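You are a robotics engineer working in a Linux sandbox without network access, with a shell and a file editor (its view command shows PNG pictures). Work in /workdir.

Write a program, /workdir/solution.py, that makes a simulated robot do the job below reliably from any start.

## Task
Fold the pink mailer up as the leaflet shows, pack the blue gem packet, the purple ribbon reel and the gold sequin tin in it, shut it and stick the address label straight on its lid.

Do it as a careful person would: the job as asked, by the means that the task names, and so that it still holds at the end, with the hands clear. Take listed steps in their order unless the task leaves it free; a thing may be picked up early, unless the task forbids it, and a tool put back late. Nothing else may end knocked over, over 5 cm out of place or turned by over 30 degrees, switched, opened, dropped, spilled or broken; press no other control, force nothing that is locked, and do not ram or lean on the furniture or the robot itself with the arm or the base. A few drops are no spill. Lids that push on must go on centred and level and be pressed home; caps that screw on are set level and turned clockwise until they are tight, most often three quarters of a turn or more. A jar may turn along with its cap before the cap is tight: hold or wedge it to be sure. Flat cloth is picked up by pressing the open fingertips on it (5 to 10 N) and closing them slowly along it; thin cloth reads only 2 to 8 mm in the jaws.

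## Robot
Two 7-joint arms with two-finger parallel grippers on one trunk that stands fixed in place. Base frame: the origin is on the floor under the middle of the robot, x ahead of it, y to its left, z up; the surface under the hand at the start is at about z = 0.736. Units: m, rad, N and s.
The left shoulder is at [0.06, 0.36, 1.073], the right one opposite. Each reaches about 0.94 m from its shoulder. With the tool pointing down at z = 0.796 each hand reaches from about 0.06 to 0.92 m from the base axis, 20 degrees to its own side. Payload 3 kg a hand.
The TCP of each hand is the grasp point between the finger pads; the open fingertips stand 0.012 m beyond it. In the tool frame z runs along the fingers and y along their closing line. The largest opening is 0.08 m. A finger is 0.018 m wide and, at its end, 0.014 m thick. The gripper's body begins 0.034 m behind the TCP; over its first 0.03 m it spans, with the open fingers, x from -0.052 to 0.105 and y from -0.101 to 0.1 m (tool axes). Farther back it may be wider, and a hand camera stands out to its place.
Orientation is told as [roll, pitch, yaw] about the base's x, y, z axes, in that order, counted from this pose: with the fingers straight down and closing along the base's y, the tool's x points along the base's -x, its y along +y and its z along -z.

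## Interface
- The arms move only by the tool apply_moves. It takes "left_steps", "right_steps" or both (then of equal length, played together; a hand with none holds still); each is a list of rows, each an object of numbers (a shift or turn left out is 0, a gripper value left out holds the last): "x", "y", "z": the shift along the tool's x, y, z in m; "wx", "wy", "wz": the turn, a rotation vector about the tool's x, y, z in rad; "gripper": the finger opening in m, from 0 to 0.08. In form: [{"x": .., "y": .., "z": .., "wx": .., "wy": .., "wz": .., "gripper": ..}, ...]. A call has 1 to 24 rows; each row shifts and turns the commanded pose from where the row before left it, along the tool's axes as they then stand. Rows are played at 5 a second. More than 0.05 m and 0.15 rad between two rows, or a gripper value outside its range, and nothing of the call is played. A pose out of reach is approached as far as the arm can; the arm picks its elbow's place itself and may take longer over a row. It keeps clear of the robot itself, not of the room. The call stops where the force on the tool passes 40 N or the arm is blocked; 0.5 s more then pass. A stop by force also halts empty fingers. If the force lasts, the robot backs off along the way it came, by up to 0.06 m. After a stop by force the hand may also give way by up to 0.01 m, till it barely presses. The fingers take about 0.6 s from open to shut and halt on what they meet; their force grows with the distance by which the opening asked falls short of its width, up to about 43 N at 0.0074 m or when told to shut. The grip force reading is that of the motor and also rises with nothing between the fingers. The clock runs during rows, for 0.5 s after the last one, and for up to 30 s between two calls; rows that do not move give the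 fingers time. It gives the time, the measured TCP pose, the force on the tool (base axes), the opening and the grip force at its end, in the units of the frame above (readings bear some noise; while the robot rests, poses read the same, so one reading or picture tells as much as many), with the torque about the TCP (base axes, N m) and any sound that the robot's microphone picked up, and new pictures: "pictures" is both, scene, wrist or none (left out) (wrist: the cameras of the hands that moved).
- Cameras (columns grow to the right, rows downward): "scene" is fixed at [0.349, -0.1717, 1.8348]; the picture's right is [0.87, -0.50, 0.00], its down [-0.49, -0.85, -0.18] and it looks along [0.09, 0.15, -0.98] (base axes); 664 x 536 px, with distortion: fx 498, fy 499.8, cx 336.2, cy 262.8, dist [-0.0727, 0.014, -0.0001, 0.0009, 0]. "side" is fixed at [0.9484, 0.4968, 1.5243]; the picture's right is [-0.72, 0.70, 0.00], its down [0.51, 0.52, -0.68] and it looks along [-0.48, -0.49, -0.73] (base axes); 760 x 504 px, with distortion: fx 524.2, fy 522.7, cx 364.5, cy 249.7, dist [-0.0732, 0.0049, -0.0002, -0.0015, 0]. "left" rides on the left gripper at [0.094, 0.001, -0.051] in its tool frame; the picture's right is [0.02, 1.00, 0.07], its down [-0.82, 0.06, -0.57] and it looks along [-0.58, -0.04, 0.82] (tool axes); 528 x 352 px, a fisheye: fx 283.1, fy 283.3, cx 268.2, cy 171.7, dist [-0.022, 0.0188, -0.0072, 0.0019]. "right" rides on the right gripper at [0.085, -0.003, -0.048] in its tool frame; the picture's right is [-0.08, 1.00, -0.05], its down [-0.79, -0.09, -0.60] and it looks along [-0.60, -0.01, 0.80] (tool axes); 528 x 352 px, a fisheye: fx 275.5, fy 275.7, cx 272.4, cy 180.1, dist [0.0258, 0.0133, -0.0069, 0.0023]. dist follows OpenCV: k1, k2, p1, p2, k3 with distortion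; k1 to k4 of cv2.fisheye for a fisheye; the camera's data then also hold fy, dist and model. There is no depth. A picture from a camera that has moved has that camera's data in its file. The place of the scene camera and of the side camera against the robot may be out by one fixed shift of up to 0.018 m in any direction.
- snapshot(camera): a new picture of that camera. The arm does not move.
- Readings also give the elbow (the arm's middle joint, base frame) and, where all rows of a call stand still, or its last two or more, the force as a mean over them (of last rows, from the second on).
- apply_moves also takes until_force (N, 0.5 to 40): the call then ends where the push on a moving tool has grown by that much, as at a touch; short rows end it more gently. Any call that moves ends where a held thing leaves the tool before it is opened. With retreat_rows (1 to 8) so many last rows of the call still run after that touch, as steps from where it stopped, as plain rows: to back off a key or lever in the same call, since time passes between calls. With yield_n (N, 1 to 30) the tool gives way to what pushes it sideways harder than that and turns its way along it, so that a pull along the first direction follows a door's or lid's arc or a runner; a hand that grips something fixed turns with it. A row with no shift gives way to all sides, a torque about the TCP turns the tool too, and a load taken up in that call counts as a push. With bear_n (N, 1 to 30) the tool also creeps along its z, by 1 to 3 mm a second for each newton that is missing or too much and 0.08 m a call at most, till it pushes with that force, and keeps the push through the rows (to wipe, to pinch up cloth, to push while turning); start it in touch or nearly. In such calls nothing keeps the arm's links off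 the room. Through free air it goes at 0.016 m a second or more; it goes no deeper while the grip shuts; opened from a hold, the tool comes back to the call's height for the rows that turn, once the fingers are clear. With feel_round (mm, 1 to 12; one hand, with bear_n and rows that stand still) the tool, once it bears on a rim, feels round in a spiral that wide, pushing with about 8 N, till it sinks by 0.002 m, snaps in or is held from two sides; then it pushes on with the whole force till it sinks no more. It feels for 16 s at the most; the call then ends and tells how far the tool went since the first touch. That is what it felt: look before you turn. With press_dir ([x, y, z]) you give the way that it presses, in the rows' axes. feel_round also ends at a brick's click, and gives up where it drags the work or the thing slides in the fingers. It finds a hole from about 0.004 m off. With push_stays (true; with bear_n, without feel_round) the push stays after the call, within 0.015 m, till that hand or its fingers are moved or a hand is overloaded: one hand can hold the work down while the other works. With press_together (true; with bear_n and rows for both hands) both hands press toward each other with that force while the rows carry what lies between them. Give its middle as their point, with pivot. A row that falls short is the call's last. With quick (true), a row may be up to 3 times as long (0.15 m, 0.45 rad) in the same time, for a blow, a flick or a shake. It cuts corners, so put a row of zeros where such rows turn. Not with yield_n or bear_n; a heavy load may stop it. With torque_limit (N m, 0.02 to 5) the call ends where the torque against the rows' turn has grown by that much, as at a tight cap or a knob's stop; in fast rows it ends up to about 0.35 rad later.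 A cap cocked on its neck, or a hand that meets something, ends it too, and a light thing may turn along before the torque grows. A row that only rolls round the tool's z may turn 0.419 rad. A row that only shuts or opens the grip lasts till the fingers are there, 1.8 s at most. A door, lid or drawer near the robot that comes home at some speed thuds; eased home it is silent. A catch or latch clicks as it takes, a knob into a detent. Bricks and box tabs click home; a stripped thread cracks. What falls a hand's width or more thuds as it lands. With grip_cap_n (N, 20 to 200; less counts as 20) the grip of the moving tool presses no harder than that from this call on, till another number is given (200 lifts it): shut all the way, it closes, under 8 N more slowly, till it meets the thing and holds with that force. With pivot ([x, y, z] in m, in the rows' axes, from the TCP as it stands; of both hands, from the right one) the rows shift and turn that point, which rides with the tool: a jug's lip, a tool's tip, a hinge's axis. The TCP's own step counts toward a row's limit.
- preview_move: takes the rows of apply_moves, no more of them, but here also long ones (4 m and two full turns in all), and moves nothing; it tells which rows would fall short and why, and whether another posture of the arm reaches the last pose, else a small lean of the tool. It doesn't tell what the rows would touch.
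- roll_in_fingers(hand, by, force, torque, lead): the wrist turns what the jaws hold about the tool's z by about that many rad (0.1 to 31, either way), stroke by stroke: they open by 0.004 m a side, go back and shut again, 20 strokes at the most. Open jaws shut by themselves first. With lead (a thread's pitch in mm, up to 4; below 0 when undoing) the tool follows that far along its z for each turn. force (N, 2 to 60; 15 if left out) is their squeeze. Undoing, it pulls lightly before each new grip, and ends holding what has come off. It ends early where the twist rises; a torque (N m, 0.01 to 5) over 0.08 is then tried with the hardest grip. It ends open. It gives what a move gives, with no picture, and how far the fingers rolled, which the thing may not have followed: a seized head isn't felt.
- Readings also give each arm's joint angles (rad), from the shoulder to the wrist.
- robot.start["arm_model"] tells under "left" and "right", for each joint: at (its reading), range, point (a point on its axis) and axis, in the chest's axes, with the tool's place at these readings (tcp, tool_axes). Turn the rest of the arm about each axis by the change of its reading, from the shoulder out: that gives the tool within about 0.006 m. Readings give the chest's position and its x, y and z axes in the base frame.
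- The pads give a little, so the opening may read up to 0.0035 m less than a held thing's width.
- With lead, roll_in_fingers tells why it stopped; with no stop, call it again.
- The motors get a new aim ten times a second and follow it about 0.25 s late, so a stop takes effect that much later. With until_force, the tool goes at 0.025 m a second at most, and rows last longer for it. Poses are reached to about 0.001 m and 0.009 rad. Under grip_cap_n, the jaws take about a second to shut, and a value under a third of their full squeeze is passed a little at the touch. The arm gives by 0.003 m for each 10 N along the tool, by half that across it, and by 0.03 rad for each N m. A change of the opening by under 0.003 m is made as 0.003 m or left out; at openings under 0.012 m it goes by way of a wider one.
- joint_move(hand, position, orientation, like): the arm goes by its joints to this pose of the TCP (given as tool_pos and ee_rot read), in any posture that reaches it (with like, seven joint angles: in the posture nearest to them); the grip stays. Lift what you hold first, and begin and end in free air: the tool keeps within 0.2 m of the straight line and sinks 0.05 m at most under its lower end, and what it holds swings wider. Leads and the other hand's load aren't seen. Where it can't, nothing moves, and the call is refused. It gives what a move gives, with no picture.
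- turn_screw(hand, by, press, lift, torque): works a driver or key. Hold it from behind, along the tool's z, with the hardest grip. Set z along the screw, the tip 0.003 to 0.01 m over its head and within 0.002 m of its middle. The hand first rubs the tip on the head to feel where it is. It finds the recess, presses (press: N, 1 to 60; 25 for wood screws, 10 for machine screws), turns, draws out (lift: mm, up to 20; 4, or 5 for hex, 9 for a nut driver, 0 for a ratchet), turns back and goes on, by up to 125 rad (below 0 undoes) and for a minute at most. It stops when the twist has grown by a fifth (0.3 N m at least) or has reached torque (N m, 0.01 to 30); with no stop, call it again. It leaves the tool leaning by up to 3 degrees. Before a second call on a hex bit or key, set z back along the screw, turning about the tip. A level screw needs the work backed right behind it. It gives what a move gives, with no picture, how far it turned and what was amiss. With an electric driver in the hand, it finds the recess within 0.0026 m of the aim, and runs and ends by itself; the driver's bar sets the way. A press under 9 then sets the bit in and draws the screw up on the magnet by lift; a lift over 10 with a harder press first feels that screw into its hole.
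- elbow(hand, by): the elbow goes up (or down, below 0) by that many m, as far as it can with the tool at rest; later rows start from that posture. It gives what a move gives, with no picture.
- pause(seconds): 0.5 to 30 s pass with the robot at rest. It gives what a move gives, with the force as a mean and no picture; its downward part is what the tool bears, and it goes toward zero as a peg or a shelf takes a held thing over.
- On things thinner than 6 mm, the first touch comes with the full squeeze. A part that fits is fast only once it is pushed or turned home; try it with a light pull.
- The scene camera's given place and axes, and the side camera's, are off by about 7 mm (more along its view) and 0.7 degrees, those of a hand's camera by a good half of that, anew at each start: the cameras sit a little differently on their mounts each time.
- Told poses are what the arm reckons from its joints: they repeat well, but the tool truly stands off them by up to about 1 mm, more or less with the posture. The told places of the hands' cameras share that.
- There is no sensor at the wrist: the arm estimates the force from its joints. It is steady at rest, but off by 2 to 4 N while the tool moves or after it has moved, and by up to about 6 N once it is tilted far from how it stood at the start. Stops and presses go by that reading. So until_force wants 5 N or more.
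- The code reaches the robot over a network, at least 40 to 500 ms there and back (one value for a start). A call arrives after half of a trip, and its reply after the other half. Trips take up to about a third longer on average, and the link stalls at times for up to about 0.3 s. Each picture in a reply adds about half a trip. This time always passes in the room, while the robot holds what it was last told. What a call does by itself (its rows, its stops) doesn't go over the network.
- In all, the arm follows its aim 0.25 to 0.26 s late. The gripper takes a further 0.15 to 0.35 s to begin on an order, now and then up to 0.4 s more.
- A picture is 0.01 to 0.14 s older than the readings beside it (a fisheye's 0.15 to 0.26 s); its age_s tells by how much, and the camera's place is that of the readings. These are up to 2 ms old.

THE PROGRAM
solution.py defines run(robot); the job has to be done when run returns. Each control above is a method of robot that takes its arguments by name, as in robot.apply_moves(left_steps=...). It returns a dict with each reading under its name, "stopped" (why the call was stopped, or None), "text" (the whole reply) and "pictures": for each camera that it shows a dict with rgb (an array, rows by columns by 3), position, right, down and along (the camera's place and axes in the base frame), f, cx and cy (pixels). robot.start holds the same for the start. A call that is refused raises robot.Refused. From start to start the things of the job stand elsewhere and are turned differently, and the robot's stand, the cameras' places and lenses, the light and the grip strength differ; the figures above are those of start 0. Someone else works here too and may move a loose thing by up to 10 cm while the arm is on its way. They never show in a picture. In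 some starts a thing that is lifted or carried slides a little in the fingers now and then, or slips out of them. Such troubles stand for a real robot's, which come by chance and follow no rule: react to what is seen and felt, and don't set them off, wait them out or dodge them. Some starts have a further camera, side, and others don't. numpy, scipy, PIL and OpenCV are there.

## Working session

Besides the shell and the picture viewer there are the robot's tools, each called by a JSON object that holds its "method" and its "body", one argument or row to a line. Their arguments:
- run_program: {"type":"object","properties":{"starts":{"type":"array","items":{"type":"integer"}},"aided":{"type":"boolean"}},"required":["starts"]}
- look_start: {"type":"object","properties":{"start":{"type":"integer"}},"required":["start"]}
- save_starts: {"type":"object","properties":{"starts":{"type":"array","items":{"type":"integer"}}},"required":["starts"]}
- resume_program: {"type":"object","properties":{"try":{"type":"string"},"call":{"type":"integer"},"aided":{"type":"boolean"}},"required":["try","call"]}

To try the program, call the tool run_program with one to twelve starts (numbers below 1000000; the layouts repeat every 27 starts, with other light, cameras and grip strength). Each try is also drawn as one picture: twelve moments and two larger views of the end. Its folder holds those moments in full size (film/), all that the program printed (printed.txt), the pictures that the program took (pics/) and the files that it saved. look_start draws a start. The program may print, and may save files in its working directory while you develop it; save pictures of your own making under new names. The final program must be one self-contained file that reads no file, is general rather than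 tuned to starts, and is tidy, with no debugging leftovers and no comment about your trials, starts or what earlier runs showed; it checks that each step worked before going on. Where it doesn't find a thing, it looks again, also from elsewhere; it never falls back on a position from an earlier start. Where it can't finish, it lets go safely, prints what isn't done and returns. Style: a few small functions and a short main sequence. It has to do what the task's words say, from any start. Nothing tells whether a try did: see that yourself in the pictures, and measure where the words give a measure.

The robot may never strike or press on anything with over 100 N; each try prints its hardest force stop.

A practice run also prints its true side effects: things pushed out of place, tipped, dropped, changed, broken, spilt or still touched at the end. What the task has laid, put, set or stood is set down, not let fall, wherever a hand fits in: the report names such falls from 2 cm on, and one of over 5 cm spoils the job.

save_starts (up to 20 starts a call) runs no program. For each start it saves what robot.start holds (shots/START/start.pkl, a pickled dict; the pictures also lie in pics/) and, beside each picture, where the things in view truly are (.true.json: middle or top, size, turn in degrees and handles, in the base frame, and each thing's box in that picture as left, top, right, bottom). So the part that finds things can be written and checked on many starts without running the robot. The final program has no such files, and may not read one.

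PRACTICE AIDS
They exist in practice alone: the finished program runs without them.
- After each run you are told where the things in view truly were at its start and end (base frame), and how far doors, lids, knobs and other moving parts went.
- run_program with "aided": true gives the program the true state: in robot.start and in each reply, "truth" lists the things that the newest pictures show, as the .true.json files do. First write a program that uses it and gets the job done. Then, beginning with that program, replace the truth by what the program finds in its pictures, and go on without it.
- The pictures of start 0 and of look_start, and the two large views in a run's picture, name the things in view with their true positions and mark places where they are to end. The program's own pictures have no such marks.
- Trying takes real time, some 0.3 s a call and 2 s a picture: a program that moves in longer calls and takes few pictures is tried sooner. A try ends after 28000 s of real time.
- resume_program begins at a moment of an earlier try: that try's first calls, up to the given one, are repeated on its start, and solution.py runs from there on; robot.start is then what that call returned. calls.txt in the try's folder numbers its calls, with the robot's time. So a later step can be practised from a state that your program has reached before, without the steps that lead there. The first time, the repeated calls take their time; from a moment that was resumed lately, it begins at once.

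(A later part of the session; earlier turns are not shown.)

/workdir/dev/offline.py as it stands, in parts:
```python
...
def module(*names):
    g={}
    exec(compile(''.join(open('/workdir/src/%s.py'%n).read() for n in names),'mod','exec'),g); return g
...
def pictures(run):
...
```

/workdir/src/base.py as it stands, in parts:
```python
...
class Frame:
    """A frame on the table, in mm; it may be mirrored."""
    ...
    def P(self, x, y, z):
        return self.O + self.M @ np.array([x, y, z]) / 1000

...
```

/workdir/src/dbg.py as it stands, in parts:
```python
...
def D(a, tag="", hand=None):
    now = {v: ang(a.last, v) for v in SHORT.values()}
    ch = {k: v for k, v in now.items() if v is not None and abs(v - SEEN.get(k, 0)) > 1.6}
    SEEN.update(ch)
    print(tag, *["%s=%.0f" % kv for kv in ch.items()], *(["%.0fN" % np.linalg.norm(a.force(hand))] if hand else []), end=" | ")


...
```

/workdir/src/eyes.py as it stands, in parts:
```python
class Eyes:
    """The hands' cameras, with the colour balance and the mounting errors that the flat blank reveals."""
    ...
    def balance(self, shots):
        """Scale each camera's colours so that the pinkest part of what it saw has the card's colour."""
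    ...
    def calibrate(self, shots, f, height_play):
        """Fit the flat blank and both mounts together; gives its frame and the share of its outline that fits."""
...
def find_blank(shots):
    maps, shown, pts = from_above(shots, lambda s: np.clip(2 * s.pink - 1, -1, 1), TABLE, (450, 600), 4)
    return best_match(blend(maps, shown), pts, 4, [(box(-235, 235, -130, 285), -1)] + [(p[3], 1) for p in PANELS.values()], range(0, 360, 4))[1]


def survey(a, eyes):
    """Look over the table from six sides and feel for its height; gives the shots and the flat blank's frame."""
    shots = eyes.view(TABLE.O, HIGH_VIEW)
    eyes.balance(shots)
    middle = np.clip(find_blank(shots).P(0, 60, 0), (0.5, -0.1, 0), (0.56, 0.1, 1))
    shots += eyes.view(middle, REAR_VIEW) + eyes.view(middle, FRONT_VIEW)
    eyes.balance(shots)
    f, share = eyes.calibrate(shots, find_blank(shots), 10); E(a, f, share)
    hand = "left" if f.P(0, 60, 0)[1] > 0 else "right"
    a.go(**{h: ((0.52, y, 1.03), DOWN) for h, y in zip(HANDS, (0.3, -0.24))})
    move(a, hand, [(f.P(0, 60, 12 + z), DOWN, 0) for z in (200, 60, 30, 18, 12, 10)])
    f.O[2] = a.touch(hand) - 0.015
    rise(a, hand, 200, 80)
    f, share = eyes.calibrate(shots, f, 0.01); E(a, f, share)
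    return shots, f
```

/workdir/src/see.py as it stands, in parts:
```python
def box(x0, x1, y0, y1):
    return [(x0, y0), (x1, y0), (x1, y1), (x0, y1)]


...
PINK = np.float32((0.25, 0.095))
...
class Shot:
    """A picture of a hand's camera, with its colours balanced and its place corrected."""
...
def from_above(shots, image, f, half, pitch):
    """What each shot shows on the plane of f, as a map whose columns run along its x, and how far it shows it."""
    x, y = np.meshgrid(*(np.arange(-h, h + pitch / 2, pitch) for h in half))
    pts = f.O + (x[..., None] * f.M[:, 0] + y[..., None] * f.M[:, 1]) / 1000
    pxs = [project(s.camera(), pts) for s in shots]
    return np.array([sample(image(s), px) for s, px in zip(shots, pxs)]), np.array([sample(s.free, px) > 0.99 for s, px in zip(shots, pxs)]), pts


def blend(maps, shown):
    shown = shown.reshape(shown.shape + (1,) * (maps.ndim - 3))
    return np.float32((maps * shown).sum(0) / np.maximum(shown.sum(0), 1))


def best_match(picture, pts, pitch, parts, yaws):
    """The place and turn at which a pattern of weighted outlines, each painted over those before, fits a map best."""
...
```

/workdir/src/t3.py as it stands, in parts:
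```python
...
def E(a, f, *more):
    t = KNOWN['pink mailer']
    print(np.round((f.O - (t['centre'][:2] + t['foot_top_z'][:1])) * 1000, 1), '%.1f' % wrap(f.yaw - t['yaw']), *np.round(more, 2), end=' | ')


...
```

{"method": "run_program", "body": {
  "starts": [6,36,34,2,52,43,35,50,26],
  "aided": true
}}

```text
start 6: the program ran to its end; ended at 71 s after 48 calls; force stops 0; side effects: none; picture: runs/075_start6/film.png
truly, at the start (base frame, m): pink mailer middle [0.555, 0.057, 0.744], turned -159.0 degrees; blue gem packet middle [0.532, 0.376, 0.751], turned 179.0 degrees; pink mailer inside top [0.556, 0.053, 0.746], turned -159.0 degrees; purple ribbon reel middle [0.636, 0.303, 0.751], turned -22.0 degrees; gold sequin tin middle [0.451, -0.402, 0.751], turned 130.0 degrees; address label middle [0.543, -0.385, 0.818], turned -99.0 degrees; pink mailer tuck flap middle [0.64, -0.166, 0.744], turned to -0.0 degrees (shut 90.0, open 0.0); pink mailer lid middle [0.612, -0.095, 0.744], turned to -0.0 degrees (shut 90.0, open 0.0); pink mailer right lid wing middle [0.52, -0.13, 0.744], turned to 0.0 degrees (shut 90.0, open 0.0); pink mailer left lid wing middle [0.705, -0.059, 0.744], turned to 0.0 degrees (shut 90.0, open 0.0); pink mailer left front ear middle [0.626, 0.171, 0.744], turned to -0.0 degrees (shut 90.0, open 0.0); label feeder middle [0.591, -0.392, 0.78], turned -99.0 degrees; pink mailer back wall middle [0.584, -0.02, 0.744], turned to -0.0 degrees (shut 90.0, open 0.0); pink mailer front wall middle [0.526, 0.134, 0.744], turned to 0.0 degrees (shut 90.0, open 0.0); pink mailer right back ear middle [0.483, -0.056, 0.744], turned to 0.0 degrees (shut 90.0, open 0.0); pink mailer left back ear middle [0.684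, 0.02, 0.744], turned to 0.0 degrees (shut 90.0, open 0.0)
truly, at the end (base frame, m): pink mailer middle [0.555, 0.057, 0.745], turned -159.0 degrees; blue gem packet middle [0.532, 0.376, 0.751], turned 179.0 degrees; pink mailer inside top [0.556, 0.053, 0.746], turned -159.0 degrees; purple ribbon reel middle [0.636, 0.303, 0.751], turned -22.0 degrees; gold sequin tin middle [0.451, -0.402, 0.751], turned 130.0 degrees; address label middle [0.543, -0.385, 0.818], turned -99.0 degrees; label feeder middle [0.591, -0.392, 0.78], turned -99.0 degrees; pink mailer right lid wing middle [0.52, -0.13, 0.745], turned to 0.0 degrees (shut 90.0, open 0.0); pink mailer tuck flap middle [0.64, -0.166, 0.745], turned to -0.0 degrees (shut 90.0, open 0.0); pink mailer lid middle [0.612, -0.095, 0.745], turned to 0.0 degrees (shut 90.0, open 0.0); pink mailer right back ear middle [0.483, -0.056, 0.745], turned to 0.0 degrees (shut 90.0, open 0.0); pink mailer left front ear middle [0.627, 0.171, 0.745], turned to -0.0 degrees (shut 90.0, open 0.0); pink mailer front wall middle [0.526, 0.134, 0.745], turned to -0.0 degrees (shut 90.0, open 0.0); pink mailer back wall middle [0.584, -0.02, 0.744], turned to 0.0 degrees (shut 90.0, open 0.0); pink mailer left lid wing middle [0.705, -0.059, 0.745], turned to 0.0 degrees (shut 90.0, open 0.0); pink mailer right wall top middle [0.412, 0.003, 0.745], turned to -0.0 degrees (shut 90.0, open 0.0)
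truly, parts that move: pink mailer tuck flap turns from 90 (shut) to 0 (open) degrees: -0 at the start, -0 to -0 on the way, -0 at the end; pink mailer lid turns from 90 (shut) to 0 (open) degrees: -0 at the start, -0 to -0 on the way, 0 at the end; pink mailer right lid wing turns from 90 (shut) to 0 (open) degrees: 0 at the start, 0 to 0 on the way, 0 at the end; pink mailer left lid wing turns from 90 (shut) to 0 (open) degrees: 0 at the start, 0 to 0 on the way, 0 at the end; pink mailer left front ear turns from 90 (shut) to 0 (open) degrees: -0 at the start, -0 to -0 on the way, -0 at the end; pink mailer back wall turns from 90 (shut) to 0 (open) degrees: -0 at the start, -0 to -0 on the way, 0 at the end; pink mailer front wall turns from 90 (shut) to 0 (open) degrees: 0 at the start, 0 to 0 on the way, -0 at the end; pink mailer right back ear turns from 90 (shut) to 0 (open) degrees: 0 at the start, 0 to 0 on the way, 0 at the end
[-0.4  0.4 -0.6] -0.0 0.98 | [-0.3  0.4  0.5] -0.0 0.98 |

start 36: the program ran to its end; ended at 57 s after 48 calls; force stops 0; side effects: none; picture: runs/075_start36/film.png
truly, at the start (base frame, m): pink mailer middle [0.648, -0.022, 0.735], turned -32.0 degrees; blue gem packet middle [0.583, 0.23, 0.742], turned -100.0 degrees; pink mailer inside top [0.65, -0.018, 0.736], turned -32.0 degrees; purple ribbon reel middle [0.491, -0.168, 0.742], turned -60.0 degrees; gold sequin tin middle [0.476, 0.348, 0.741], turned -130.0 degrees; address label middle [0.614, -0.337, 0.809], turned -84.0 degrees; label feeder middle [0.662, -0.332, 0.771], turned -84.0 degrees; pink mailer front wall middle [0.605, -0.091, 0.735], turned to 0.0 degrees (shut 90.0, open 0.0); pink mailer right front ear middle [0.697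, -0.146, 0.735], turned to -0.0 degrees (shut 90.0, open 0.0); pink mailer left front ear middle [0.514, -0.034, 0.735], turned to -0.0 degrees (shut 90.0, open 0.0); pink mailer right outer wall middle [0.749, -0.084, 0.735], turned to -0.0 degrees (shut 90.0, open 0.0); pink mailer left lid wing middle [0.648, 0.169, 0.735], turned to 0.0 degrees (shut 90.0, open 0.0); pink mailer right wall top middle [0.778, -0.102, 0.735], turned to -0.0 degrees (shut 90.0, open 0.0); pink mailer right inner wall middle [0.806, -0.119, 0.735], turned to -0.0 degrees (shut 90.0, open 0.0); pink mailer left outer wall middle [0.546, 0.041, 0.735], turned to -0.0 degrees (shut 90.0, open 0.0); pink mailer left back ear middle [0.598, 0.103, 0.735], turned to 0.0 degrees (shut 90.0, open 0.0)
truly, at the end (base frame, m): pink mailer middle [0.648, -0.022, 0.735], turned -32.0 degrees; blue gem packet middle [0.583, 0.23, 0.742], turned -100.0 degrees; pink mailer inside top [0.65, -0.018, 0.736], turned -32.0 degrees; purple ribbon reel middle [0.491, -0.168, 0.742], turned -60.0 degrees; gold sequin tin middle [0.476, 0.348, 0.741], turned -130.0 degrees; address label middle [0.614, -0.337, 0.809], turned -84.0 degrees; label feeder middle [0.662, -0.332, 0.771], turned -84.0 degrees; pink mailer front wall middle [0.605, -0.091, 0.735], turned to -0.0 degrees (shut 90.0, open 0.0); pink mailer right front ear middle [0.697, -0.147, 0.735], turned to 0.0 degrees (shut 90.0, open 0.0); pink mailer left front ear middle [0.514, -0.034, 0.735], turned to 0.0 degrees (shut 90.0, open 0.0); pink mailer left lid wing middle [0.648, 0.169, 0.735], turned to 0.0 degrees (shut 90.0, open 0.0); pink mailer left back ear middle [0.598, 0.103, 0.735], turned to 0.0 degrees (shut 90.0, open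 0.0); pink mailer left inner wall middle [0.489, 0.076, 0.735], turned to -0.0 degrees (shut 90.0, open 0.0); pink mailer right outer wall middle [0.749, -0.084, 0.735], turned to 0.0 degrees (shut 90.0, open 0.0); pink mailer left wall top middle [0.517, 0.058, 0.735], turned to -0.0 degrees (shut 90.0, open 0.0); pink mailer left outer wall middle [0.546, 0.041, 0.735], turned to 0.0 degrees (shut 90.0, open 0.0)
truly, parts that move: pink mailer front wall turns from 90 (shut) to 0 (open) degrees: 0 at the start, 0 to 0 on the way, -0 at the end; pink mailer right front ear turns from 90 (shut) to 0 (open) degrees: -0 at the start, -0 to -0 on the way, 0 at the end; pink mailer left front ear turns from 90 (shut) to 0 (open) degrees: -0 at the start, -0 to -0 on the way, 0 at the end; pink mailer right outer wall turns from 90 (shut) to 0 (open) degrees: -0 at the start, -0 to -0 on the way, 0 at the end; pink mailer left lid wing turns from 90 (shut) to 0 (open) degrees: 0 at the start, 0 to 0 on the way, 0 at the end; pink mailer right wall top turns from 90 (shut) to 0 (open) degrees: -0 at the start, -0 to -0 on the way, -0 at the end; pink mailer right inner wall turns from 90 (shut) to 0 (open) degrees: -0 at the start, -0 to -0 on the way, -0 at the end; pink mailer left outer wall turns from 90 (shut) to 0 (open) degrees: -0 at the start, -0 to -0 on the way, 0 at the end
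[-0.4  0.3  0.2] 0.5 1.0 | [-0.3  0.3  0.4] 0.5 1.0 |

start 34: the program ran to its end; ended at 54 s after 48 calls; force stops 0; side effects: none; picture: runs/075_start34/film.png
truly, at the start (base frame, m): pink mailer middle [0.545, -0.05, 0.74], turned -103.0 degrees; blue gem packet middle [0.703, 0.178, 0.747], turned 46.0 degrees; pink mailer inside top [0.549, -0.05, 0.742], turned -103.0 degrees; purple ribbon reel middle [0.479, 0.23, 0.747], turned -104.0 degrees; gold sequin tin middle [0.475, -0.32, 0.747], turned 116.0 degrees; address label middle [0.62, -0.349, 0.814], turned -124.0 degrees; pink mailer left inner wall middle [0.587, 0.131, 0.74], turned to -0.0 degrees (shut 90.0, open 0.0); pink mailer left wall top middle [0.58, 0.099, 0.74], turned to -0.0 degrees (shut 90.0, open 0.0); pink mailer left front ear middle [0.491, 0.073, 0.74], turned to -0.0 degrees (shut 90.0, open 0.0); pink mailer right inner wall middle [0.503, -0.23, 0.74], turned to -0.0 degrees (shut 90.0, open 0.0); pink mailer right wall top middle [0.51, -0.198, 0.74], turned to -0.0 degrees (shut 90.0, open 0.0); pink mailer left outer wall middle [0.572, 0.066, 0.74], turned to -0.0 degrees (shut 90.0, open 0.0); label feeder middle [0.659, -0.377, 0.776], turned -124.0 degrees; pink mailer right back ear middle [0.599, -0.173, 0.74], turned to 0.0 degrees (shut 90.0, open 0.0); pink mailer right outer wall middle [0.518, -0.165, 0.74], turned to -0.0 degrees (shut 90.0, open 0.0); pink mailer right lid wing middle [0.681, -0.183, 0.74], turned to 0.0 degrees (shut 90.0, open 0.0)
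truly, at the end (base frame, m): pink mailer middle [0.545, -0.049, 0.74], turned -103.0 degrees; blue gem packet middle [0.703, 0.178, 0.747], turned 46.0 degrees; pink mailer inside top [0.549, -0.05, 0.742], turned -103.0 degrees; purple ribbon reel middle [0.479, 0.23, 0.747], turned -104.0 degrees; gold sequin tin middle [0.569, -0.314, 0.747], turned 115.0 degrees; address label middle [0.62, -0.349, 0.814], turned -124.0 degrees; pink mailer right inner wall middle [0.503, -0.23, 0.74], turned to -0.0 degrees (shut 90.0, open 0.0); pink mailer right wall top middle [0.511, -0.198, 0.74], turned to -0.0 degrees (shut 90.0, open 0.0); pink mailer right outer wall middle [0.518, -0.165, 0.74], turned to 0.0 degrees (shut 90.0, open 0.0); pink mailer right back ear middle [0.599, -0.172, 0.74], turned to 0.0 degrees (shut 90.0, open 0.0); label feeder middle [0.659, -0.377, 0.776], turned -124.0 degrees; pink mailer right front ear middle [0.442, -0.136, 0.74], turned to 0.0 degrees (shut 90.0, open 0.0); pink mailer right lid wing middle [0.681, -0.183, 0.74], turned to 0.0 degrees (shut 90.0, open 0.0); pink mailer back wall middle [0.625, -0.068, 0.74], turned to -0.0 degrees (shut 90.0, open 0.0); pink mailer front wall middle [0.466, -0.031, 0.74], turned to -0.0 degrees (shut 90.0, open 0.0); pink mailer left inner wall middle [0.588, 0.132, 0.74], turned to -0.0 degrees (shut 90.0, open 0.0)
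truly, parts that move: pink mailer left inner wall turns from 90 (shut) to 0 (open) degrees: -0 at the start, -0 to -0 on the way, -0 at the end; pink mailer left wall top turns from 90 (shut) to 0 (open) degrees: -0 at the start, -0 to -0 on the way, -0 at the end; pink mailer left front ear turns from 90 (shut) to 0 (open) degrees: -0 at the start, -0 to -0 on the way, 0 at the end; pink mailer right inner wall turns from 90 (shut) to 0 (open) degrees: -0 at the start, -0 to -0 on the way, -0 at the end; pink mailer right wall top turns from 90 (shut) to 0 (open) degrees: -0 at the start, -0 to -0 on the way, -0 at the end; pink mailer left outer wall turns from 90 (shut) to 0 (open) degrees: -0 at the start, -0 to -0 on the way, 0 at the end; pink mailer right back ear turns from 90 (shut) to 0 (open) degrees: 0 at the start, 0 to 0 on the way, 0 at the end; pink mailer right outer wall turns from 90 (shut) to 0 (open) degrees: -0 at the start, -0 to -0 on the way, 0 at the end
[ 0.2 -0.3 -1.3] 0.2 0.99 | [ 0.4 -0.3  0.1] 0.1 0.99 |

start 2: the program ran to its end; ended at 62 s after 49 calls; force stops 0; side effects: none; picture: runs/075_start2/film.png
truly, at the start (base frame, m): pink mailer middle [0.506, -0.231, 0.746], turned 161.0 degrees; blue gem packet middle [0.562, 0.224, 0.752], turned 79.0 degrees; pink mailer inside top [0.505, -0.235, 0.747], turned 161.0 degrees; purple ribbon reel middle [0.425, -0.556, 0.752], turned 132.0 degrees; gold sequin tin middle [0.519, 0.124, 0.753], turned 39.0 degrees; address label middle [0.528, -0.514, 0.819], turned -91.0 degrees; pink mailer tuck flap middle [0.429, -0.457, 0.746], turned to -0.0 degrees (shut 90.0, open 0.0); pink mailer lid middle [0.454, -0.385, 0.746], turned to -0.0 degrees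 (shut 90.0, open 0.0); label feeder middle [0.576, -0.515, 0.782], turned -91.0 degrees; pink mailer right lid wing middle [0.36, -0.353, 0.746], turned to 0.0 degrees (shut 90.0, open 0.0); pink mailer left lid wing middle [0.548, -0.417, 0.746], turned to 0.0 degrees (shut 90.0, open 0.0); pink mailer back wall middle [0.48, -0.309, 0.746], turned to -0.0 degrees (shut 90.0, open 0.0); pink mailer right back ear middle [0.378, -0.273, 0.746], turned to 0.0 degrees (shut 90.0, open 0.0); pink mailer left back ear middle [0.582, -0.342, 0.746], turned to 0.0 degrees (shut 90.0, open 0.0); pink mailer front wall middle [0.532, -0.154, 0.746], turned to 0.0 degrees (shut 90.0, open 0.0); pink mailer left front ear middle [0.633, -0.189, 0.746], turned to -0.0 degrees (shut 90.0, open 0.0)
truly, at the end (base frame, m): pink mailer middle [0.506, -0.231, 0.746], turned 161.0 degrees; blue gem packet middle [0.562, 0.224, 0.752], turned 79.0 degrees; pink mailer inside top [0.505, -0.235, 0.747], turned 161.0 degrees; purple ribbon reel middle [0.425, -0.556, 0.752], turned 132.0 degrees; gold sequin tin middle [0.519, 0.124, 0.753], turned 39.0 degrees; address label middle [0.528, -0.514, 0.819], turned -91.0 degrees; pink mailer back wall middle [0.48, -0.309, 0.746], turned to -0.0 degrees (shut 90.0, open 0.0); pink mailer left outer wall middle [0.619, -0.269, 0.746], turned to 0.0 degrees (shut 90.0, open 0.0); pink mailer left back ear middle [0.582, -0.342, 0.746], turned to 0.0 degrees (shut 90.0, open 0.0); pink mailer front wall middle [0.532, -0.154, 0.746], turned to 0.0 degrees (shut 90.0, open 0.0); pink mailer left wall top middle [0.651, -0.28, 0.746], turned to -0.0 degrees (shut 90.0, open 0.0); pink mailer left front ear middle [0.633, -0.189, 0.746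], turned to 0.0 degrees (shut 90.0, open 0.0); pink mailer lid middle [0.454, -0.385, 0.746], turned to 0.0 degrees (shut 90.0, open 0.0); pink mailer right back ear middle [0.378, -0.273, 0.746], turned to 0.0 degrees (shut 90.0, open 0.0); pink mailer right outer wall middle [0.393, -0.193, 0.746], turned to 0.0 degrees (shut 90.0, open 0.0); pink mailer left lid wing middle [0.548, -0.417, 0.746], turned to 0.0 degrees (shut 90.0, open 0.0)
truly, parts that move: pink mailer tuck flap turns from 90 (shut) to 0 (open) degrees: -0 at the start, -0 to -0 on the way, -0 at the end; pink mailer lid turns from 90 (shut) to 0 (open) degrees: -0 at the start, -0 to -0 on the way, 0 at the end; pink mailer right lid wing turns from 90 (shut) to 0 (open) degrees: 0 at the start, 0 to 0 on the way, 0 at the end; pink mailer left lid wing turns from 90 (shut) to 0 (open) degrees: 0 at the start, 0 to 0 on the way, 0 at the end; pink mailer back wall turns from 90 (shut) to 0 (open) degrees: -0 at the start, -0 to -0 on the way, -0 at the end; pink mailer right back ear turns from 90 (shut) to 0 (open) degrees: 0 at the start, 0 to 0 on the way, 0 at the end; pink mailer left back ear turns from 90 (shut) to 0 (open) degrees: 0 at the start, 0 to 0 on the way, 0 at the end; pink mailer front wall turns from 90 (shut) to 0 (open) degrees: 0 at the start, 0 to 0 on the way, 0 at the end
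[-0.5  0.6  0.7] 0.3 0.96 | [-0.5  0.6  0.9] 0.3 0.96 |

start 52: the program ran to its end; ended at 64 s after 49 calls; force stops 0; side effects: none; picture: runs/075_start52/film.png
truly, at the start (base frame, m): pink mailer middle [0.627, -0.224, 0.743], turned -25.0 degrees; blue gem packet middle [0.692, 0.145, 0.749], turned -159.0 degrees; pink mailer inside top [0.628, -0.22, 0.744], turned -25.0 degrees; purple ribbon reel middle [0.751, 0.26, 0.749], turned 21.0 degrees; gold sequin tin middle [0.524, -0.493, 0.749], turned 1.0 degrees; address label middle [0.63, -0.501, 0.816], turned -116.0 degrees; pink mailer left front ear middle [0.495, -0.25, 0.743], turned to -0.0 degrees (shut 90.0, open 0.0); pink mailer front wall middle [0.592, -0.297, 0.743], turned to 0.0 degrees (shut 90.0, open 0.0); pink mailer left lid wing middle [0.607, -0.034, 0.743], turned to 0.0 degrees (shut 90.0, open 0.0); pink mailer left outer wall middle [0.519, -0.172, 0.743], turned to -0.0 degrees (shut 90.0, open 0.0); pink mailer left back ear middle [0.564, -0.105, 0.743], turned to 0.0 degrees (shut 90.0, open 0.0); pink mailer tuck flap middle [0.73, -0.008, 0.743], turned to -0.0 degrees (shut 90.0, open 0.0); pink mailer left wall top middle [0.489, -0.158, 0.743], turned to -0.0 degrees (shut 90.0, open 0.0); pink mailer lid middle [0.697, -0.077, 0.743], turned to -0.0 degrees (shut 90.0, open 0.0); label feeder middle [0.674, -0.522, 0.779], turned -116.0 degrees; pink mailer right front ear middle [0.689, -0.342, 0.743], turned to -0.0 degrees (shut 90.0, open 0.0)
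truly, at the end (base frame, m): pink mailer middle [0.627, -0.224, 0.743], turned -25.0 degrees; blue gem packet middle [0.692, 0.145, 0.749], turned -159.0 degrees; pink mailer inside top [0.629, -0.22, 0.744], turned -25.0 degrees; purple ribbon reel middle [0.751, 0.26, 0.749], turned 21.0 degrees; gold sequin tin middle [0.524, -0.493, 0.749], turned 1.0 degrees; address label middle [0.63, -0.501, 0.816], turned -116.0 degrees; pink mailer left front ear middle [0.495, -0.25, 0.743], turned to -0.0 degrees (shut 90.0, open 0.0); pink mailer front wall middle [0.592, -0.297, 0.743], turned to -0.0 degrees (shut 90.0, open 0.0); pink mailer left outer wall middle [0.519, -0.172, 0.743], turned to 0.0 degrees (shut 90.0, open 0.0); pink mailer left wall top middle [0.489, -0.158, 0.743], turned to -0.0 degrees (shut 90.0, open 0.0); pink mailer left inner wall middle [0.459, -0.144, 0.743], turned to -0.0 degrees (shut 90.0, open 0.0); pink mailer left back ear middle [0.564, -0.105, 0.743], turned to 0.0 degrees (shut 90.0, open 0.0); pink mailer back wall middle [0.662, -0.149, 0.743], turned to -0.0 degrees (shut 90.0, open 0.0); pink mailer right front ear middle [0.689, -0.342, 0.743], turned to 0.0 degrees (shut 90.0, open 0.0); pink mailer right outer wall middle [0.734, -0.275, 0.743], turned to 0.0 degrees (shut 90.0, open 0.0); pink mailer left lid wing middle [0.607, -0.034, 0.743], turned to 0.0 degrees (shut 90.0, open 0.0)
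truly, parts that move: pink mailer left front ear turns from 90 (shut) to 0 (open) degrees: -0 at the start, -0 to -0 on the way, -0 at the end; pink mailer front wall turns from 90 (shut) to 0 (open) degrees: 0 at the start, 0 to 0 on the way, -0 at the end; pink mailer left lid wing turns from 90 (shut) to 0 (open) degrees: 0 at the start, 0 to 0 on the way, 0 at the end; pink mailer left outer wall turns from 90 (shut) to 0 (open) degrees: -0 at the start, -0 to -0 on the way, 0 at the end; pink mailer left back ear turns from 90 (shut) to 0 (open) degrees: 0 at the start, 0 to 0 on the way, 0 at the end; pink mailer tuck flap turns from 90 (shut) to 0 (open) degrees: -0 at the start, -0 to -0 on the way, -0 at the end; pink mailer left wall top turns from 90 (shut) to 0 (open) degrees: -0 at the start, -0 to -0 on the way, -0 at the end; pink mailer lid turns from 90 (shut) to 0 (open) degrees: -0 at the start, -0 to -0 on the way, 0 at the end
[-0.2 -0.7 -0.2] -0.6 0.99 | [-0.  -0.8  0.7] -0.6 0.99 |

start 43: the program ran to its end; ended at 69 s after 49 calls; force stops 0; side effects: none; picture: runs/075_start43/film.png
truly, at the start (base frame, m): pink mailer middle [0.356, -0.098, 0.749], turned -98.0 degrees; blue gem packet middle [0.417, 0.171, 0.756], turned 147.0 degrees; pink mailer inside top [0.36, -0.098, 0.751], turned -98.0 degrees; purple ribbon reel middle [0.342, -0.384, 0.756], turned 15.0 degrees; gold sequin tin middle [0.532, 0.142, 0.755], turned -81.0 degrees; address label middle [0.474, -0.476, 0.823], turned -104.0 degrees; label feeder middle [0.52, -0.488, 0.785], turned -104.0 degrees; pink mailer right inner wall middle [0.33, -0.282, 0.749], turned to -0.0 degrees (shut 90.0, open 0.0); pink mailer right wall top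 middle [0.335, -0.249, 0.749], turned to -0.0 degrees (shut 90.0, open 0.0); pink mailer left back ear middle [0.45, -0.002, 0.749], turned to 0.0 degrees (shut 90.0, open 0.0); pink mailer left lid wing middle [0.53, -0.022, 0.749], turned to 0.0 degrees (shut 90.0, open 0.0); pink mailer right back ear middle [0.421, -0.215, 0.749], turned to 0.0 degrees (shut 90.0, open 0.0); pink mailer right outer wall middle [0.339, -0.216, 0.749], turned to -0.0 degrees (shut 90.0, open 0.0); pink mailer left wall top middle [0.377, 0.054, 0.749], turned to -0.0 degrees (shut 90.0, open 0.0); pink mailer left inner wall middle [0.381, 0.086, 0.749], turned to -0.0 degrees (shut 90.0, open 0.0); pink mailer left outer wall middle [0.372, 0.02, 0.749], turned to -0.0 degrees (shut 90.0, open 0.0)
truly, at the end (base frame, m): pink mailer middle [0.356, -0.098, 0.749], turned -98.0 degrees; blue gem packet middle [0.417, 0.171, 0.756], turned 147.0 degrees; pink mailer inside top [0.36, -0.098, 0.751], turned -98.0 degrees; purple ribbon reel middle [0.342, -0.384, 0.756], turned 15.0 degrees; gold sequin tin middle [0.532, 0.142, 0.755], turned -81.0 degrees; address label middle [0.474, -0.476, 0.823], turned -104.0 degrees; pink mailer right lid wing middle [0.503, -0.218, 0.749], turned to 0.0 degrees (shut 90.0, open 0.0); pink mailer right back ear middle [0.421, -0.215, 0.749], turned to 0.0 degrees (shut 90.0, open 0.0); pink mailer lid middle [0.517, -0.12, 0.749], turned to 0.0 degrees (shut 90.0, open 0.0); pink mailer tuck flap middle [0.593, -0.13, 0.749], turned to -0.0 degrees (shut 90.0, open 0.0); pink mailer back wall middle [0.437, -0.109, 0.749], turned to -0.0 degrees (shut 90.0, open 0.0); label feeder middle [0.52, -0.488, 0.785], turned -104.0 degrees; pink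 mailer right wall top middle [0.335, -0.249, 0.749], turned to -0.0 degrees (shut 90.0, open 0.0); pink mailer right outer wall middle [0.339, -0.215, 0.749], turned to 0.0 degrees (shut 90.0, open 0.0); pink mailer right inner wall middle [0.33, -0.282, 0.749], turned to -0.0 degrees (shut 90.0, open 0.0); pink mailer left lid wing middle [0.53, -0.022, 0.749], turned to 0.0 degrees (shut 90.0, open 0.0)
truly, parts that move: pink mailer right inner wall turns from 90 (shut) to 0 (open) degrees: -0 at the start, -0 to -0 on the way, -0 at the end; pink mailer right wall top turns from 90 (shut) to 0 (open) degrees: -0 at the start, -0 to -0 on the way, -0 at the end; pink mailer left back ear turns from 90 (shut) to 0 (open) degrees: 0 at the start, 0 to 0 on the way, 0 at the end; pink mailer left lid wing turns from 90 (shut) to 0 (open) degrees: 0 at the start, 0 to 0 on the way, 0 at the end; pink mailer right back ear turns from 90 (shut) to 0 (open) degrees: 0 at the start, 0 to 0 on the way, 0 at the end; pink mailer right outer wall turns from 90 (shut) to 0 (open) degrees: -0 at the start, -0 to -0 on the way, 0 at the end; pink mailer left wall top turns from 90 (shut) to 0 (open) degrees: -0 at the start, -0 to -0 on the way, -0 at the end; pink mailer left inner wall turns from 90 (shut) to 0 (open) degrees: -0 at the start, -0 to -0 on the way, -0 at the end
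[-0.9 -0.5  0.9] 0.2 0.96 | [-1.1 -0.5  0.1] 0.2 0.96 |

start 35: the program ran to its end; ended at 69 s after 48 calls; force stops 0; side effects: none; picture: runs/075_start35/film.png
truly, at the start (base frame, m): pink mailer middle [0.582, -0.005, 0.732], turned -111.0 degrees; blue gem packet middle [0.469, 0.192, 0.739], turned -4.0 degrees; pink mailer inside top [0.586, -0.007, 0.733], turned -111.0 degrees; purple ribbon reel middle [0.511, 0.264, 0.739], turned 86.0 degrees; gold sequin tin middle [0.788, -0.188, 0.738], turned -133.0 degrees; address label middle [0.516, -0.506, 0.806], turned -68.0 degrees; pink mailer left inner wall middle [0.649, 0.168, 0.732], turned to -0.0 degrees (shut 90.0, open 0.0); pink mailer left wall top middle [0.637, 0.137, 0.732], turned to -0.0 degrees (shut 90.0, open 0.0); pink mailer left outer wall middle [0.625, 0.106, 0.732], turned to -0.0 degrees (shut 90.0, open 0.0); pink mailer left front ear middle [0.546, 0.124, 0.732], turned to -0.0 degrees (shut 90.0, open 0.0); pink mailer left back ear middle [0.696, 0.066, 0.732], turned to 0.0 degrees (shut 90.0, open 0.0); pink mailer front wall middle [0.506, 0.024, 0.732], turned to 0.0 degrees (shut 90.0, open 0.0); pink mailer right inner wall middle [0.515, -0.178, 0.732], turned to -0.0 degrees (shut 90.0, open 0.0); pink mailer left lid wing middle [0.769, 0.029, 0.732], turned to 0.0 degrees (shut 90.0, open 0.0); pink mailer right wall top middle [0.527, -0.148, 0.732], turned to -0.0 degrees (shut 90.0, open 0.0); pink mailer back wall middle [0.659, -0.035, 0.732], turned to -0.0 degrees (shut 90.0, open 0.0)
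truly, at the end (base frame, m): pink mailer middle [0.582, -0.005, 0.732], turned -111.0 degrees; blue gem packet middle [0.469, 0.192, 0.739], turned -4.0 degrees; pink mailer inside top [0.586, -0.006, 0.734], turned -111.0 degrees; purple ribbon reel middle [0.511, 0.264, 0.739], turned 86.0 degrees; gold sequin tin middle [0.739, -0.246, 0.738], turned -133.0 degrees; address label middle [0.516, -0.506, 0.806], turned -68.0 degrees; pink mailer right inner wall middle [0.515, -0.178, 0.732], turned to -0.0 degrees (shut 90.0, open 0.0); pink mailer right wall top middle [0.527, -0.148, 0.732], turned to -0.0 degrees (shut 90.0, open 0.0); pink mailer right outer wall middle [0.539, -0.116, 0.732], turned to 0.0 degrees (shut 90.0, open 0.0); pink mailer right back ear middle [0.619, -0.134, 0.732], turned to 0.0 degrees (shut 90.0, open 0.0); label feeder middle [0.561, -0.489, 0.768], turned -68.0 degrees; pink mailer right front ear middle [0.468, -0.076, 0.732], turned to 0.0 degrees (shut 90.0, open 0.0); pink mailer right lid wing middle [0.698, -0.156, 0.732], turned to 0.0 degrees (shut 90.0, open 0.0); pink mailer left inner wall middle [0.649, 0.168, 0.732], turned to -0.0 degrees (shut 90.0, open 0.0); pink mailer left front ear middle [0.546, 0.124, 0.732], turned to 0.0 degrees (shut 90.0, open 0.0); pink mailer left wall top middle [0.637, 0.138, 0.732], turned to -0.0 degrees (shut 90.0, open 0.0)
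truly, parts that move: pink mailer left inner wall turns from 90 (shut) to 0 (open) degrees: -0 at the start, -0 to -0 on the way, -0 at the end; pink mailer left wall top turns from 90 (shut) to 0 (open) degrees: -0 at the start, -0 to -0 on the way, -0 at the end; pink mailer left outer wall turns from 90 (shut) to 0 (open) degrees: -0 at the start, -0 to -0 on the way, 0 at the end; pink mailer left front ear turns from 90 (shut) to 0 (open) degrees: -0 at the start, -0 to -0 on the way, 0 at the end; pink mailer left back ear turns from 90 (shut) to 0 (open) degrees: 0 at the start, 0 to 0 on the way, 0 at the end; pink mailer front wall turns from 90 (shut) to 0 (open) degrees: 0 at the start, 0 to 0 on the way, -0 at the end; pink mailer right inner wall turns from 90 (shut) to 0 (open) degrees: -0 at the start, -0 to -0 on the way, -0 at the end; pink mailer left lid wing turns from 90 (shut) to 0 (open) degrees: 0 at the start, 0 to 0 on the way, 0 at the end
[-0.1  0.2 -0.2] 0.0 0.98 | [0.  0.2 0.8] 0.0 0.98 |

start 50: the program ran to its end; ended at 56 s after 48 calls; force stops 0; side effects: none; picture: runs/075_start50/film.png
truly, at the start (base frame, m): pink mailer middle [0.573, 0.062, 0.749], turned -37.0 degrees; blue gem packet middle [0.681, 0.338, 0.755], turned -20.0 degrees; pink mailer inside top [0.575, 0.065, 0.75], turned -37.0 degrees; purple ribbon reel middle [0.501, -0.261, 0.755], turned 35.0 degrees; gold sequin tin middle [0.543, 0.379, 0.755], turned 124.0 degrees; address label middle [0.724, -0.194, 0.823], turned -112.0 degrees; pink mailer left inner wall middle [0.424, 0.174, 0.749], turned to -0.0 degrees (shut 90.0, open 0.0); pink mailer left wall top middle [0.451, 0.154, 0.749], turned to -0.0 degrees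 (shut 90.0, open 0.0); pink mailer left back ear middle [0.535, 0.191, 0.749], turned to 0.0 degrees (shut 90.0, open 0.0); pink mailer left outer wall middle [0.478, 0.134, 0.749], turned to -0.0 degrees (shut 90.0, open 0.0); pink mailer left lid wing middle [0.591, 0.252, 0.749], turned to 0.0 degrees (shut 90.0, open 0.0); pink mailer right front ear middle [0.611, -0.067, 0.749], turned to -0.0 degrees (shut 90.0, open 0.0); pink mailer front wall middle [0.524, -0.003, 0.749], turned to 0.0 degrees (shut 90.0, open 0.0); pink mailer left front ear middle [0.439, 0.062, 0.749], turned to -0.0 degrees (shut 90.0, open 0.0); pink mailer back wall middle [0.622, 0.128, 0.749], turned to -0.0 degrees (shut 90.0, open 0.0); pink mailer right outer wall middle [0.668, -0.009, 0.749], turned to -0.0 degrees (shut 90.0, open 0.0)
truly, at the end (base frame, m): pink mailer middle [0.573, 0.062, 0.749], turned -37.0 degrees; blue gem packet middle [0.681, 0.338, 0.755], turned -20.0 degrees; pink mailer inside top [0.575, 0.065, 0.75], turned -37.0 degrees; purple ribbon reel middle [0.501, -0.261, 0.755], turned 35.0 degrees; gold sequin tin middle [0.543, 0.379, 0.755], turned 124.0 degrees; address label middle [0.724, -0.194, 0.823], turned -112.0 degrees; pink mailer left lid wing middle [0.591, 0.252, 0.749], turned to 0.0 degrees (shut 90.0, open 0.0); pink mailer left back ear middle [0.535, 0.191, 0.749], turned to 0.0 degrees (shut 90.0, open 0.0); pink mailer left inner wall middle [0.424, 0.174, 0.749], turned to -0.0 degrees (shut 90.0, open 0.0); pink mailer right front ear middle [0.611, -0.067, 0.749], turned to 0.0 degrees (shut 90.0, open 0.0); label feeder middle [0.768, -0.212, 0.785], turned -112.0 degrees; pink mailer left wall top middle [0.451, 0.154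, 0.749], turned to -0.0 degrees (shut 90.0, open 0.0); pink mailer tuck flap middle [0.717, 0.253, 0.749], turned to -0.0 degrees (shut 90.0, open 0.0); pink mailer lid middle [0.671, 0.192, 0.749], turned to 0.0 degrees (shut 90.0, open 0.0); pink mailer left outer wall middle [0.478, 0.133, 0.749], turned to 0.0 degrees (shut 90.0, open 0.0); pink mailer back wall middle [0.622, 0.128, 0.749], turned to -0.0 degrees (shut 90.0, open 0.0)
truly, parts that move: pink mailer left inner wall turns from 90 (shut) to 0 (open) degrees: -0 at the start, -0 to -0 on the way, -0 at the end; pink mailer left wall top turns from 90 (shut) to 0 (open) degrees: -0 at the start, -0 to -0 on the way, -0 at the end; pink mailer left back ear turns from 90 (shut) to 0 (open) degrees: 0 at the start, 0 to 0 on the way, 0 at the end; pink mailer left outer wall turns from 90 (shut) to 0 (open) degrees: -0 at the start, -0 to -0 on the way, 0 at the end; pink mailer left lid wing turns from 90 (shut) to 0 (open) degrees: 0 at the start, 0 to 0 on the way, 0 at the end; pink mailer right front ear turns from 90 (shut) to 0 (open) degrees: -0 at the start, -0 to -0 on the way, 0 at the end; pink mailer front wall turns from 90 (shut) to 0 (open) degrees: 0 at the start, 0 to 0 on the way, -0 at the end; pink mailer left front ear turns from 90 (shut) to 0 (open) degrees: -0 at the start, -0 to -0 on the way, -0 at the end
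[ 0.3  0.4 -1.1] 0.1 0.99 | [0.5 0.5 0.4] 0.1 0.99 |

start 26: the program ran to its end; ended at 88 s after 49 calls; force stops 0; side effects: none; picture: runs/075_start26/film.png
truly, at the start (base frame, m): pink mailer middle [0.509, -0.113, 0.746], turned -70.0 degrees; blue gem packet middle [0.58, 0.213, 0.753], turned 66.0 degrees; pink mailer inside top [0.513, -0.111, 0.747], turned -70.0 degrees; purple ribbon reel middle [0.35, 0.027, 0.753], turned -116.0 degrees; gold sequin tin middle [0.324, -0.468, 0.753], turned -24.0 degrees; address label middle [0.577, -0.4, 0.82], turned -112.0 degrees; pink mailer left lid wing middle [0.629, 0.035, 0.746], turned to 0.0 degrees (shut 90.0, open 0.0); pink mailer left back ear middle [0.549, 0.015, 0.746], turned to 0.0 degrees (shut 90.0, open 0.0); label feeder middle [0.622, -0.418, 0.782], turned -112.0 degrees; pink mailer right front ear middle [0.469, -0.241, 0.746], turned to -0.0 degrees (shut 90.0, open 0.0); pink mailer right inner wall middle [0.571, -0.288, 0.746], turned to -0.0 degrees (shut 90.0, open 0.0); pink mailer left inner wall middle [0.447, 0.062, 0.746], turned to -0.0 degrees (shut 90.0, open 0.0); pink mailer left wall top middle [0.458, 0.031, 0.746], turned to -0.0 degrees (shut 90.0, open 0.0); pink mailer right wall top middle [0.56, -0.257, 0.746], turned to -0.0 degrees (shut 90.0, open 0.0); pink mailer left outer wall middle [0.47, -0.001, 0.746], turned to -0.0 degrees (shut 90.0, open 0.0); pink mailer right outer wall middle [0.549, -0.225, 0.746], turned to -0.0 degrees (shut 90.0, open 0.0)
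truly, at the end (base frame, m): pink mailer middle [0.509, -0.113, 0.746], turned -70.0 degrees; blue gem packet middle [0.622, 0.172, 0.753], turned 63.0 degrees; pink mailer inside top [0.513, -0.111, 0.748], turned -70.0 degrees; purple ribbon reel middle [0.35, 0.027, 0.753], turned -116.0 degrees; gold sequin tin middle [0.324, -0.468, 0.753], turned -24.0 degrees; address label middle [0.577, -0.4, 0.82], turned -112.0 degrees; pink mailer right wall top middle [0.561, -0.257, 0.746], turned to -0.0 degrees (shut 90.0, open 0.0); pink mailer right outer wall middle [0.549, -0.225, 0.746], turned to 0.0 degrees (shut 90.0, open 0.0); pink mailer right front ear middle [0.469, -0.241, 0.746], turned to 0.0 degrees (shut 90.0, open 0.0); pink mailer right inner wall middle [0.572, -0.288, 0.746], turned to -0.0 degrees (shut 90.0, open 0.0); pink mailer right back ear middle [0.621, -0.187, 0.746], turned to 0.0 degrees (shut 90.0, open 0.0); label feeder middle [0.622, -0.418, 0.782], turned -112.0 degrees; pink mailer front wall middle [0.432, -0.14, 0.746], turned to -0.0 degrees (shut 90.0, open 0.0); pink mailer back wall middle [0.587, -0.085, 0.746], turned to -0.0 degrees (shut 90.0, open 0.0); pink mailer right lid wing middle [0.696, -0.152, 0.746], turned to 0.0 degrees (shut 90.0, open 0.0); pink mailer lid middle [0.663, -0.059, 0.746], turned to 0.0 degrees (shut 90.0, open 0.0)
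truly, parts that move: pink mailer left lid wing turns from 90 (shut) to 0 (open) degrees: 0 at the start, 0 to 0 on the way, 0 at the end; pink mailer left back ear turns from 90 (shut) to 0 (open) degrees: 0 at the start, 0 to 0 on the way, 0 at the end; pink mailer right front ear turns from 90 (shut) to 0 (open) degrees: -0 at the start, -0 to -0 on the way, 0 at the end; pink mailer right inner wall turns from 90 (shut) to 0 (open) degrees: -0 at the start, -0 to -0 on the way, -0 at the end; pink mailer left inner wall turns from 90 (shut) to 0 (open) degrees: -0 at the start, -0 to -0 on the way, -0 at the end; pink mailer left wall top turns from 90 (shut) to 0 (open) degrees: -0 at the start, -0 to -0 on the way, -0 at the end; pink mailer right wall top turns from 90 (shut) to 0 (open) degrees: -0 at the start, -0 to -0 on the way, -0 at the end; pink mailer left outer wall turns from 90 (shut) to 0 (open) degrees: -0 at the start, -0 to -0 on the way, 0 at the end
[0.6 0.1 0.9] -0.6 0.99 | [0.6 0.1 1. ] -0.6 0.99 |
```

```bash
cd /workdir && sed -i 's/a.touch(hand) - 0.015$/a.touch(hand) - 0.0155/' src/eyes.py && cat > dev/data.py <<'E'
"""Surveys with calibrated shots: D[run] = (eyes, frame, shots, truths)"""
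from offline import *
import pickle,os
np.set_printoptions(suppress=True,linewidth=200)
G=module('base','see','eyes',*os.environ.get('MODS','').split()); globals().update(G)
RUNS=['064_start15','068_start10']+[os.path.basename(d) for d in sorted(glob.glob('/workdir/runs/07[45]_*'))]
def load(run):
    cache='/tmp/cal_%s.pkl'%run; P=list(pictures(run).values()); e=Eyes(None); e.keys=list(pictures(run))
    if os.path.exists(cache): e.gain,e.mount,O,M=pickle.load(open(cache,'rb')); f=Frame(O,M)
    else:
        S=[Shot(e,**p[0]) for p in P[:6]]; e.balance(S); f,_=e.calibrate(S,find_blank(S),10); f.O[2]=P[5][1]['pink mailer']['foot_top_z'][0]; f,_=e.calibrate(S,f,.01)
        pickle.dump((e.gain,e.mount,f.O,f.M),open(cache,'wb'))
    return e,f,[Shot(e,**p[0]) for p in P],[p[1] for p in P]
def u8(a): return np.uint8(np.clip(a,0,255))
def sheet(I,c,name='a'):
    I=[i if i.ndim==3 else cv2.cvtColor(i,cv2.COLOR_GRAY2BGR) for i in I]; I+=[I[0]*0]*(-len(I)%c)
    cv2.imwrite('/workdir/v/%s.png'%name,np.vstack([np.hstack(I[i:i+c]) for i in range(0,len(I),c)]))
def up(im): return np.ascontiguousarray(np.swapaxes(im,0,1)[::-1,::-1])
E
cat > dev/w1.py <<'E'
from data import *
I=[]
for run in RUNS:
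    e,f,S,T=load(run)
    maps,shown,pts=from_above(S[:6],lambda s:s.rgb,Frame((.6,0,f.O[2]),np.eye(3)),(480,700),4)
    m=np.nan_to_num(np.nanmedian(np.where(shown[...,None],maps,np.nan),0))
    im=up(u8(m*1.2)[...,::-1]); cv2.putText(im,run[9:],(2,14),0,.5,(0,255,255),1); I.append(im)
sheet(I,3)
E
cd dev && python3 w1.py 2>&1 | grep -v -i 'warn\|nanmed'
```

```text
(no output)
```

View /workdir/v/a.png

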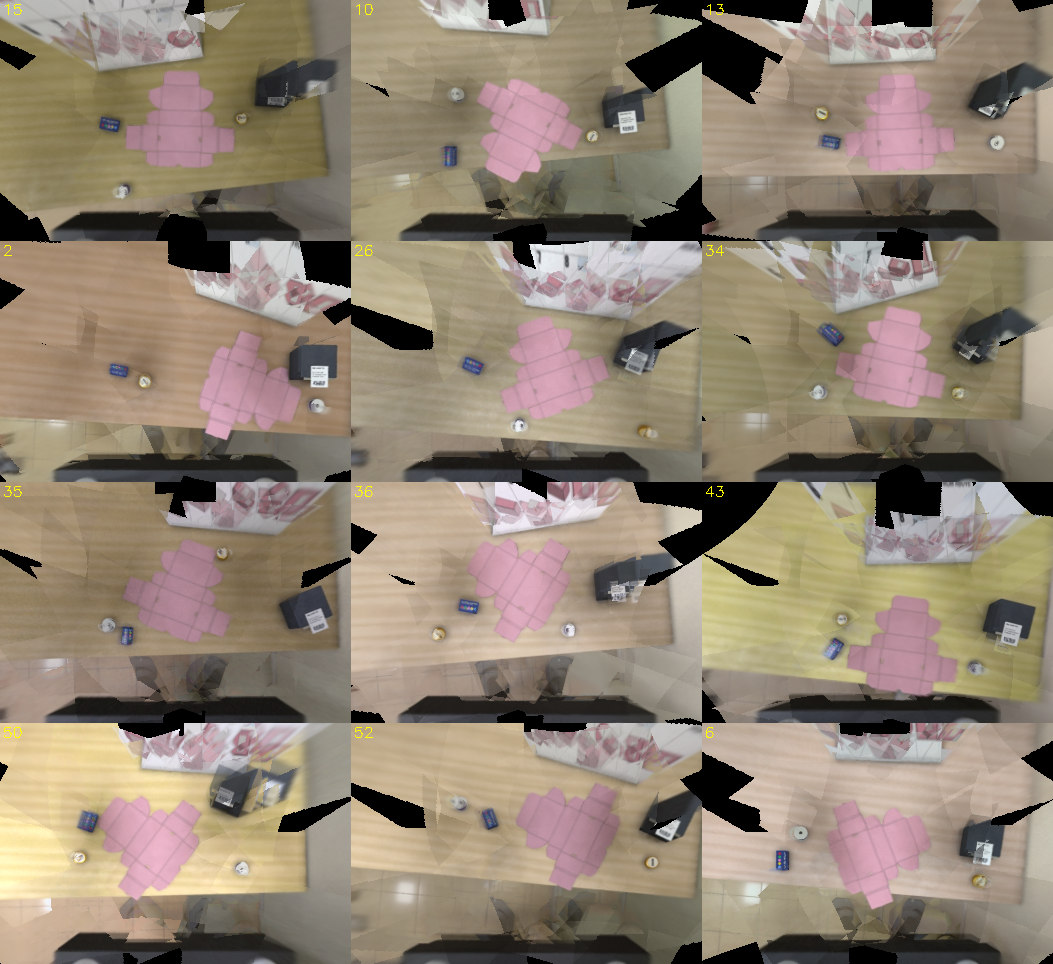

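```bash
cd /workdir/dev && cat > w2.py <<'E'
from data import *
import time
from scipy.ndimage import gaussian_filter, minimum_filter
def borders(shots,f):
    maps,shown,pts=from_above(shots,lambda s:np.log(s.rgb+8),Frame((.6,0,f.O[2]),np.eye(3)),(480,600),4)
    pink=maps@(1,-2,1)/PINK.sum()
    shown=minimum_filter(shown&(pink<.6),(1,5,5))
    step=np.linalg.norm(gaussian_filter(maps,(0,1.5,1,0),order=(0,0,1,0)),axis=3)
    agreed=np.exp(blend(np.log(np.clip(step/.03,.05,1)),shown))*(shown.sum(0)>1)
    agreed=np.float32((agreed-.3)*(shown.sum(0)>1))
    near=pts[0,:,0]<.62
    se,edge=best_match(agreed[:,near],pts[:,near],4,[(box(-1,1,-450,450),1)],np.arange(-15,15.1,1))
    sf,foot=best_match(agreed[:,~near],pts[:,~near],4,[(box(-30,-26,-200,200),-1),(box(-2,2,-200,200),1)],range(-30,31,2))
    return agreed,edge,foot,se,sf
I=[]
for run in RUNS:
    e,f,S,T=load(run); t0=time.time()
    ag,edge,foot,se,sf=borders(S[:6],f); print(run,edge.O[:2].round(3),round(edge.yaw),round(se,2),foot.O[:2].round(3),round(foot.yaw),round(sf,2),round(time.time()-t0,1))
    im=cv2.cvtColor(u8((ag+.3)*255),cv2.COLOR_GRAY2BGR)
    for g,L in ((edge,450),(foot,200)):
        for y in np.linspace(-L,L,9): cv2.circle(im,tuple(np.int32((g.P(0,y,0)[:2]-(.12,-.6))*250)),2,(0,0,255),-1)
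    im=up(im); cv2.putText(im,run[9:],(2,14),0,.5,(0,255,255),1); I.append(im)
sheet(I,4)
E
python3 w2.py
```

```text
064_start15 [ 0.324 -0.152] 7 0.69 [0.784 0.196] 6 0.34 0.1
068_start10 [ 0.216 -0.02 ] 0 0.51 [0.924 0.08 ] 2 0.28 0.1
074_start13 [ 0.384 -0.068] 0 0.7 [0.812 0.048] -2 0.35 0.1
075_start2 [0.172 0.04 ] 0 0.7 [ 0.832 -0.052] -4 0.34 0.1
075_start26 [ 0.28  -0.124] -4 0.7 [ 0.772 -0.172] -4 0.28 0.1
075_start34 [ 0.376 -0.132] -2 0.66 [ 0.84 -0.06] 14 0.27 0.1
075_start35 [ 0.396 -0.152] 2 0.68 [0.884 0.176] 0 0.33 0.1
075_start36 [0.38  0.036] 5 0.7 [0.876 0.04 ] 4 0.32 0.1
075_start43 [0.176 0.02 ] 0 0.67 [0.728 0.184] -10 0.29 0.1
075_start50 [0.388 0.076] 1 0.64 [0.884 0.296] 0 0.34 0.1
075_start52 [ 0.436 -0.052] -6 0.64 [0.956 0.112] -8 0.34 0.1
075_start6 [ 0.4   -0.044] -5 0.54 [0.908 0.044] -6 0.37 0.1
```

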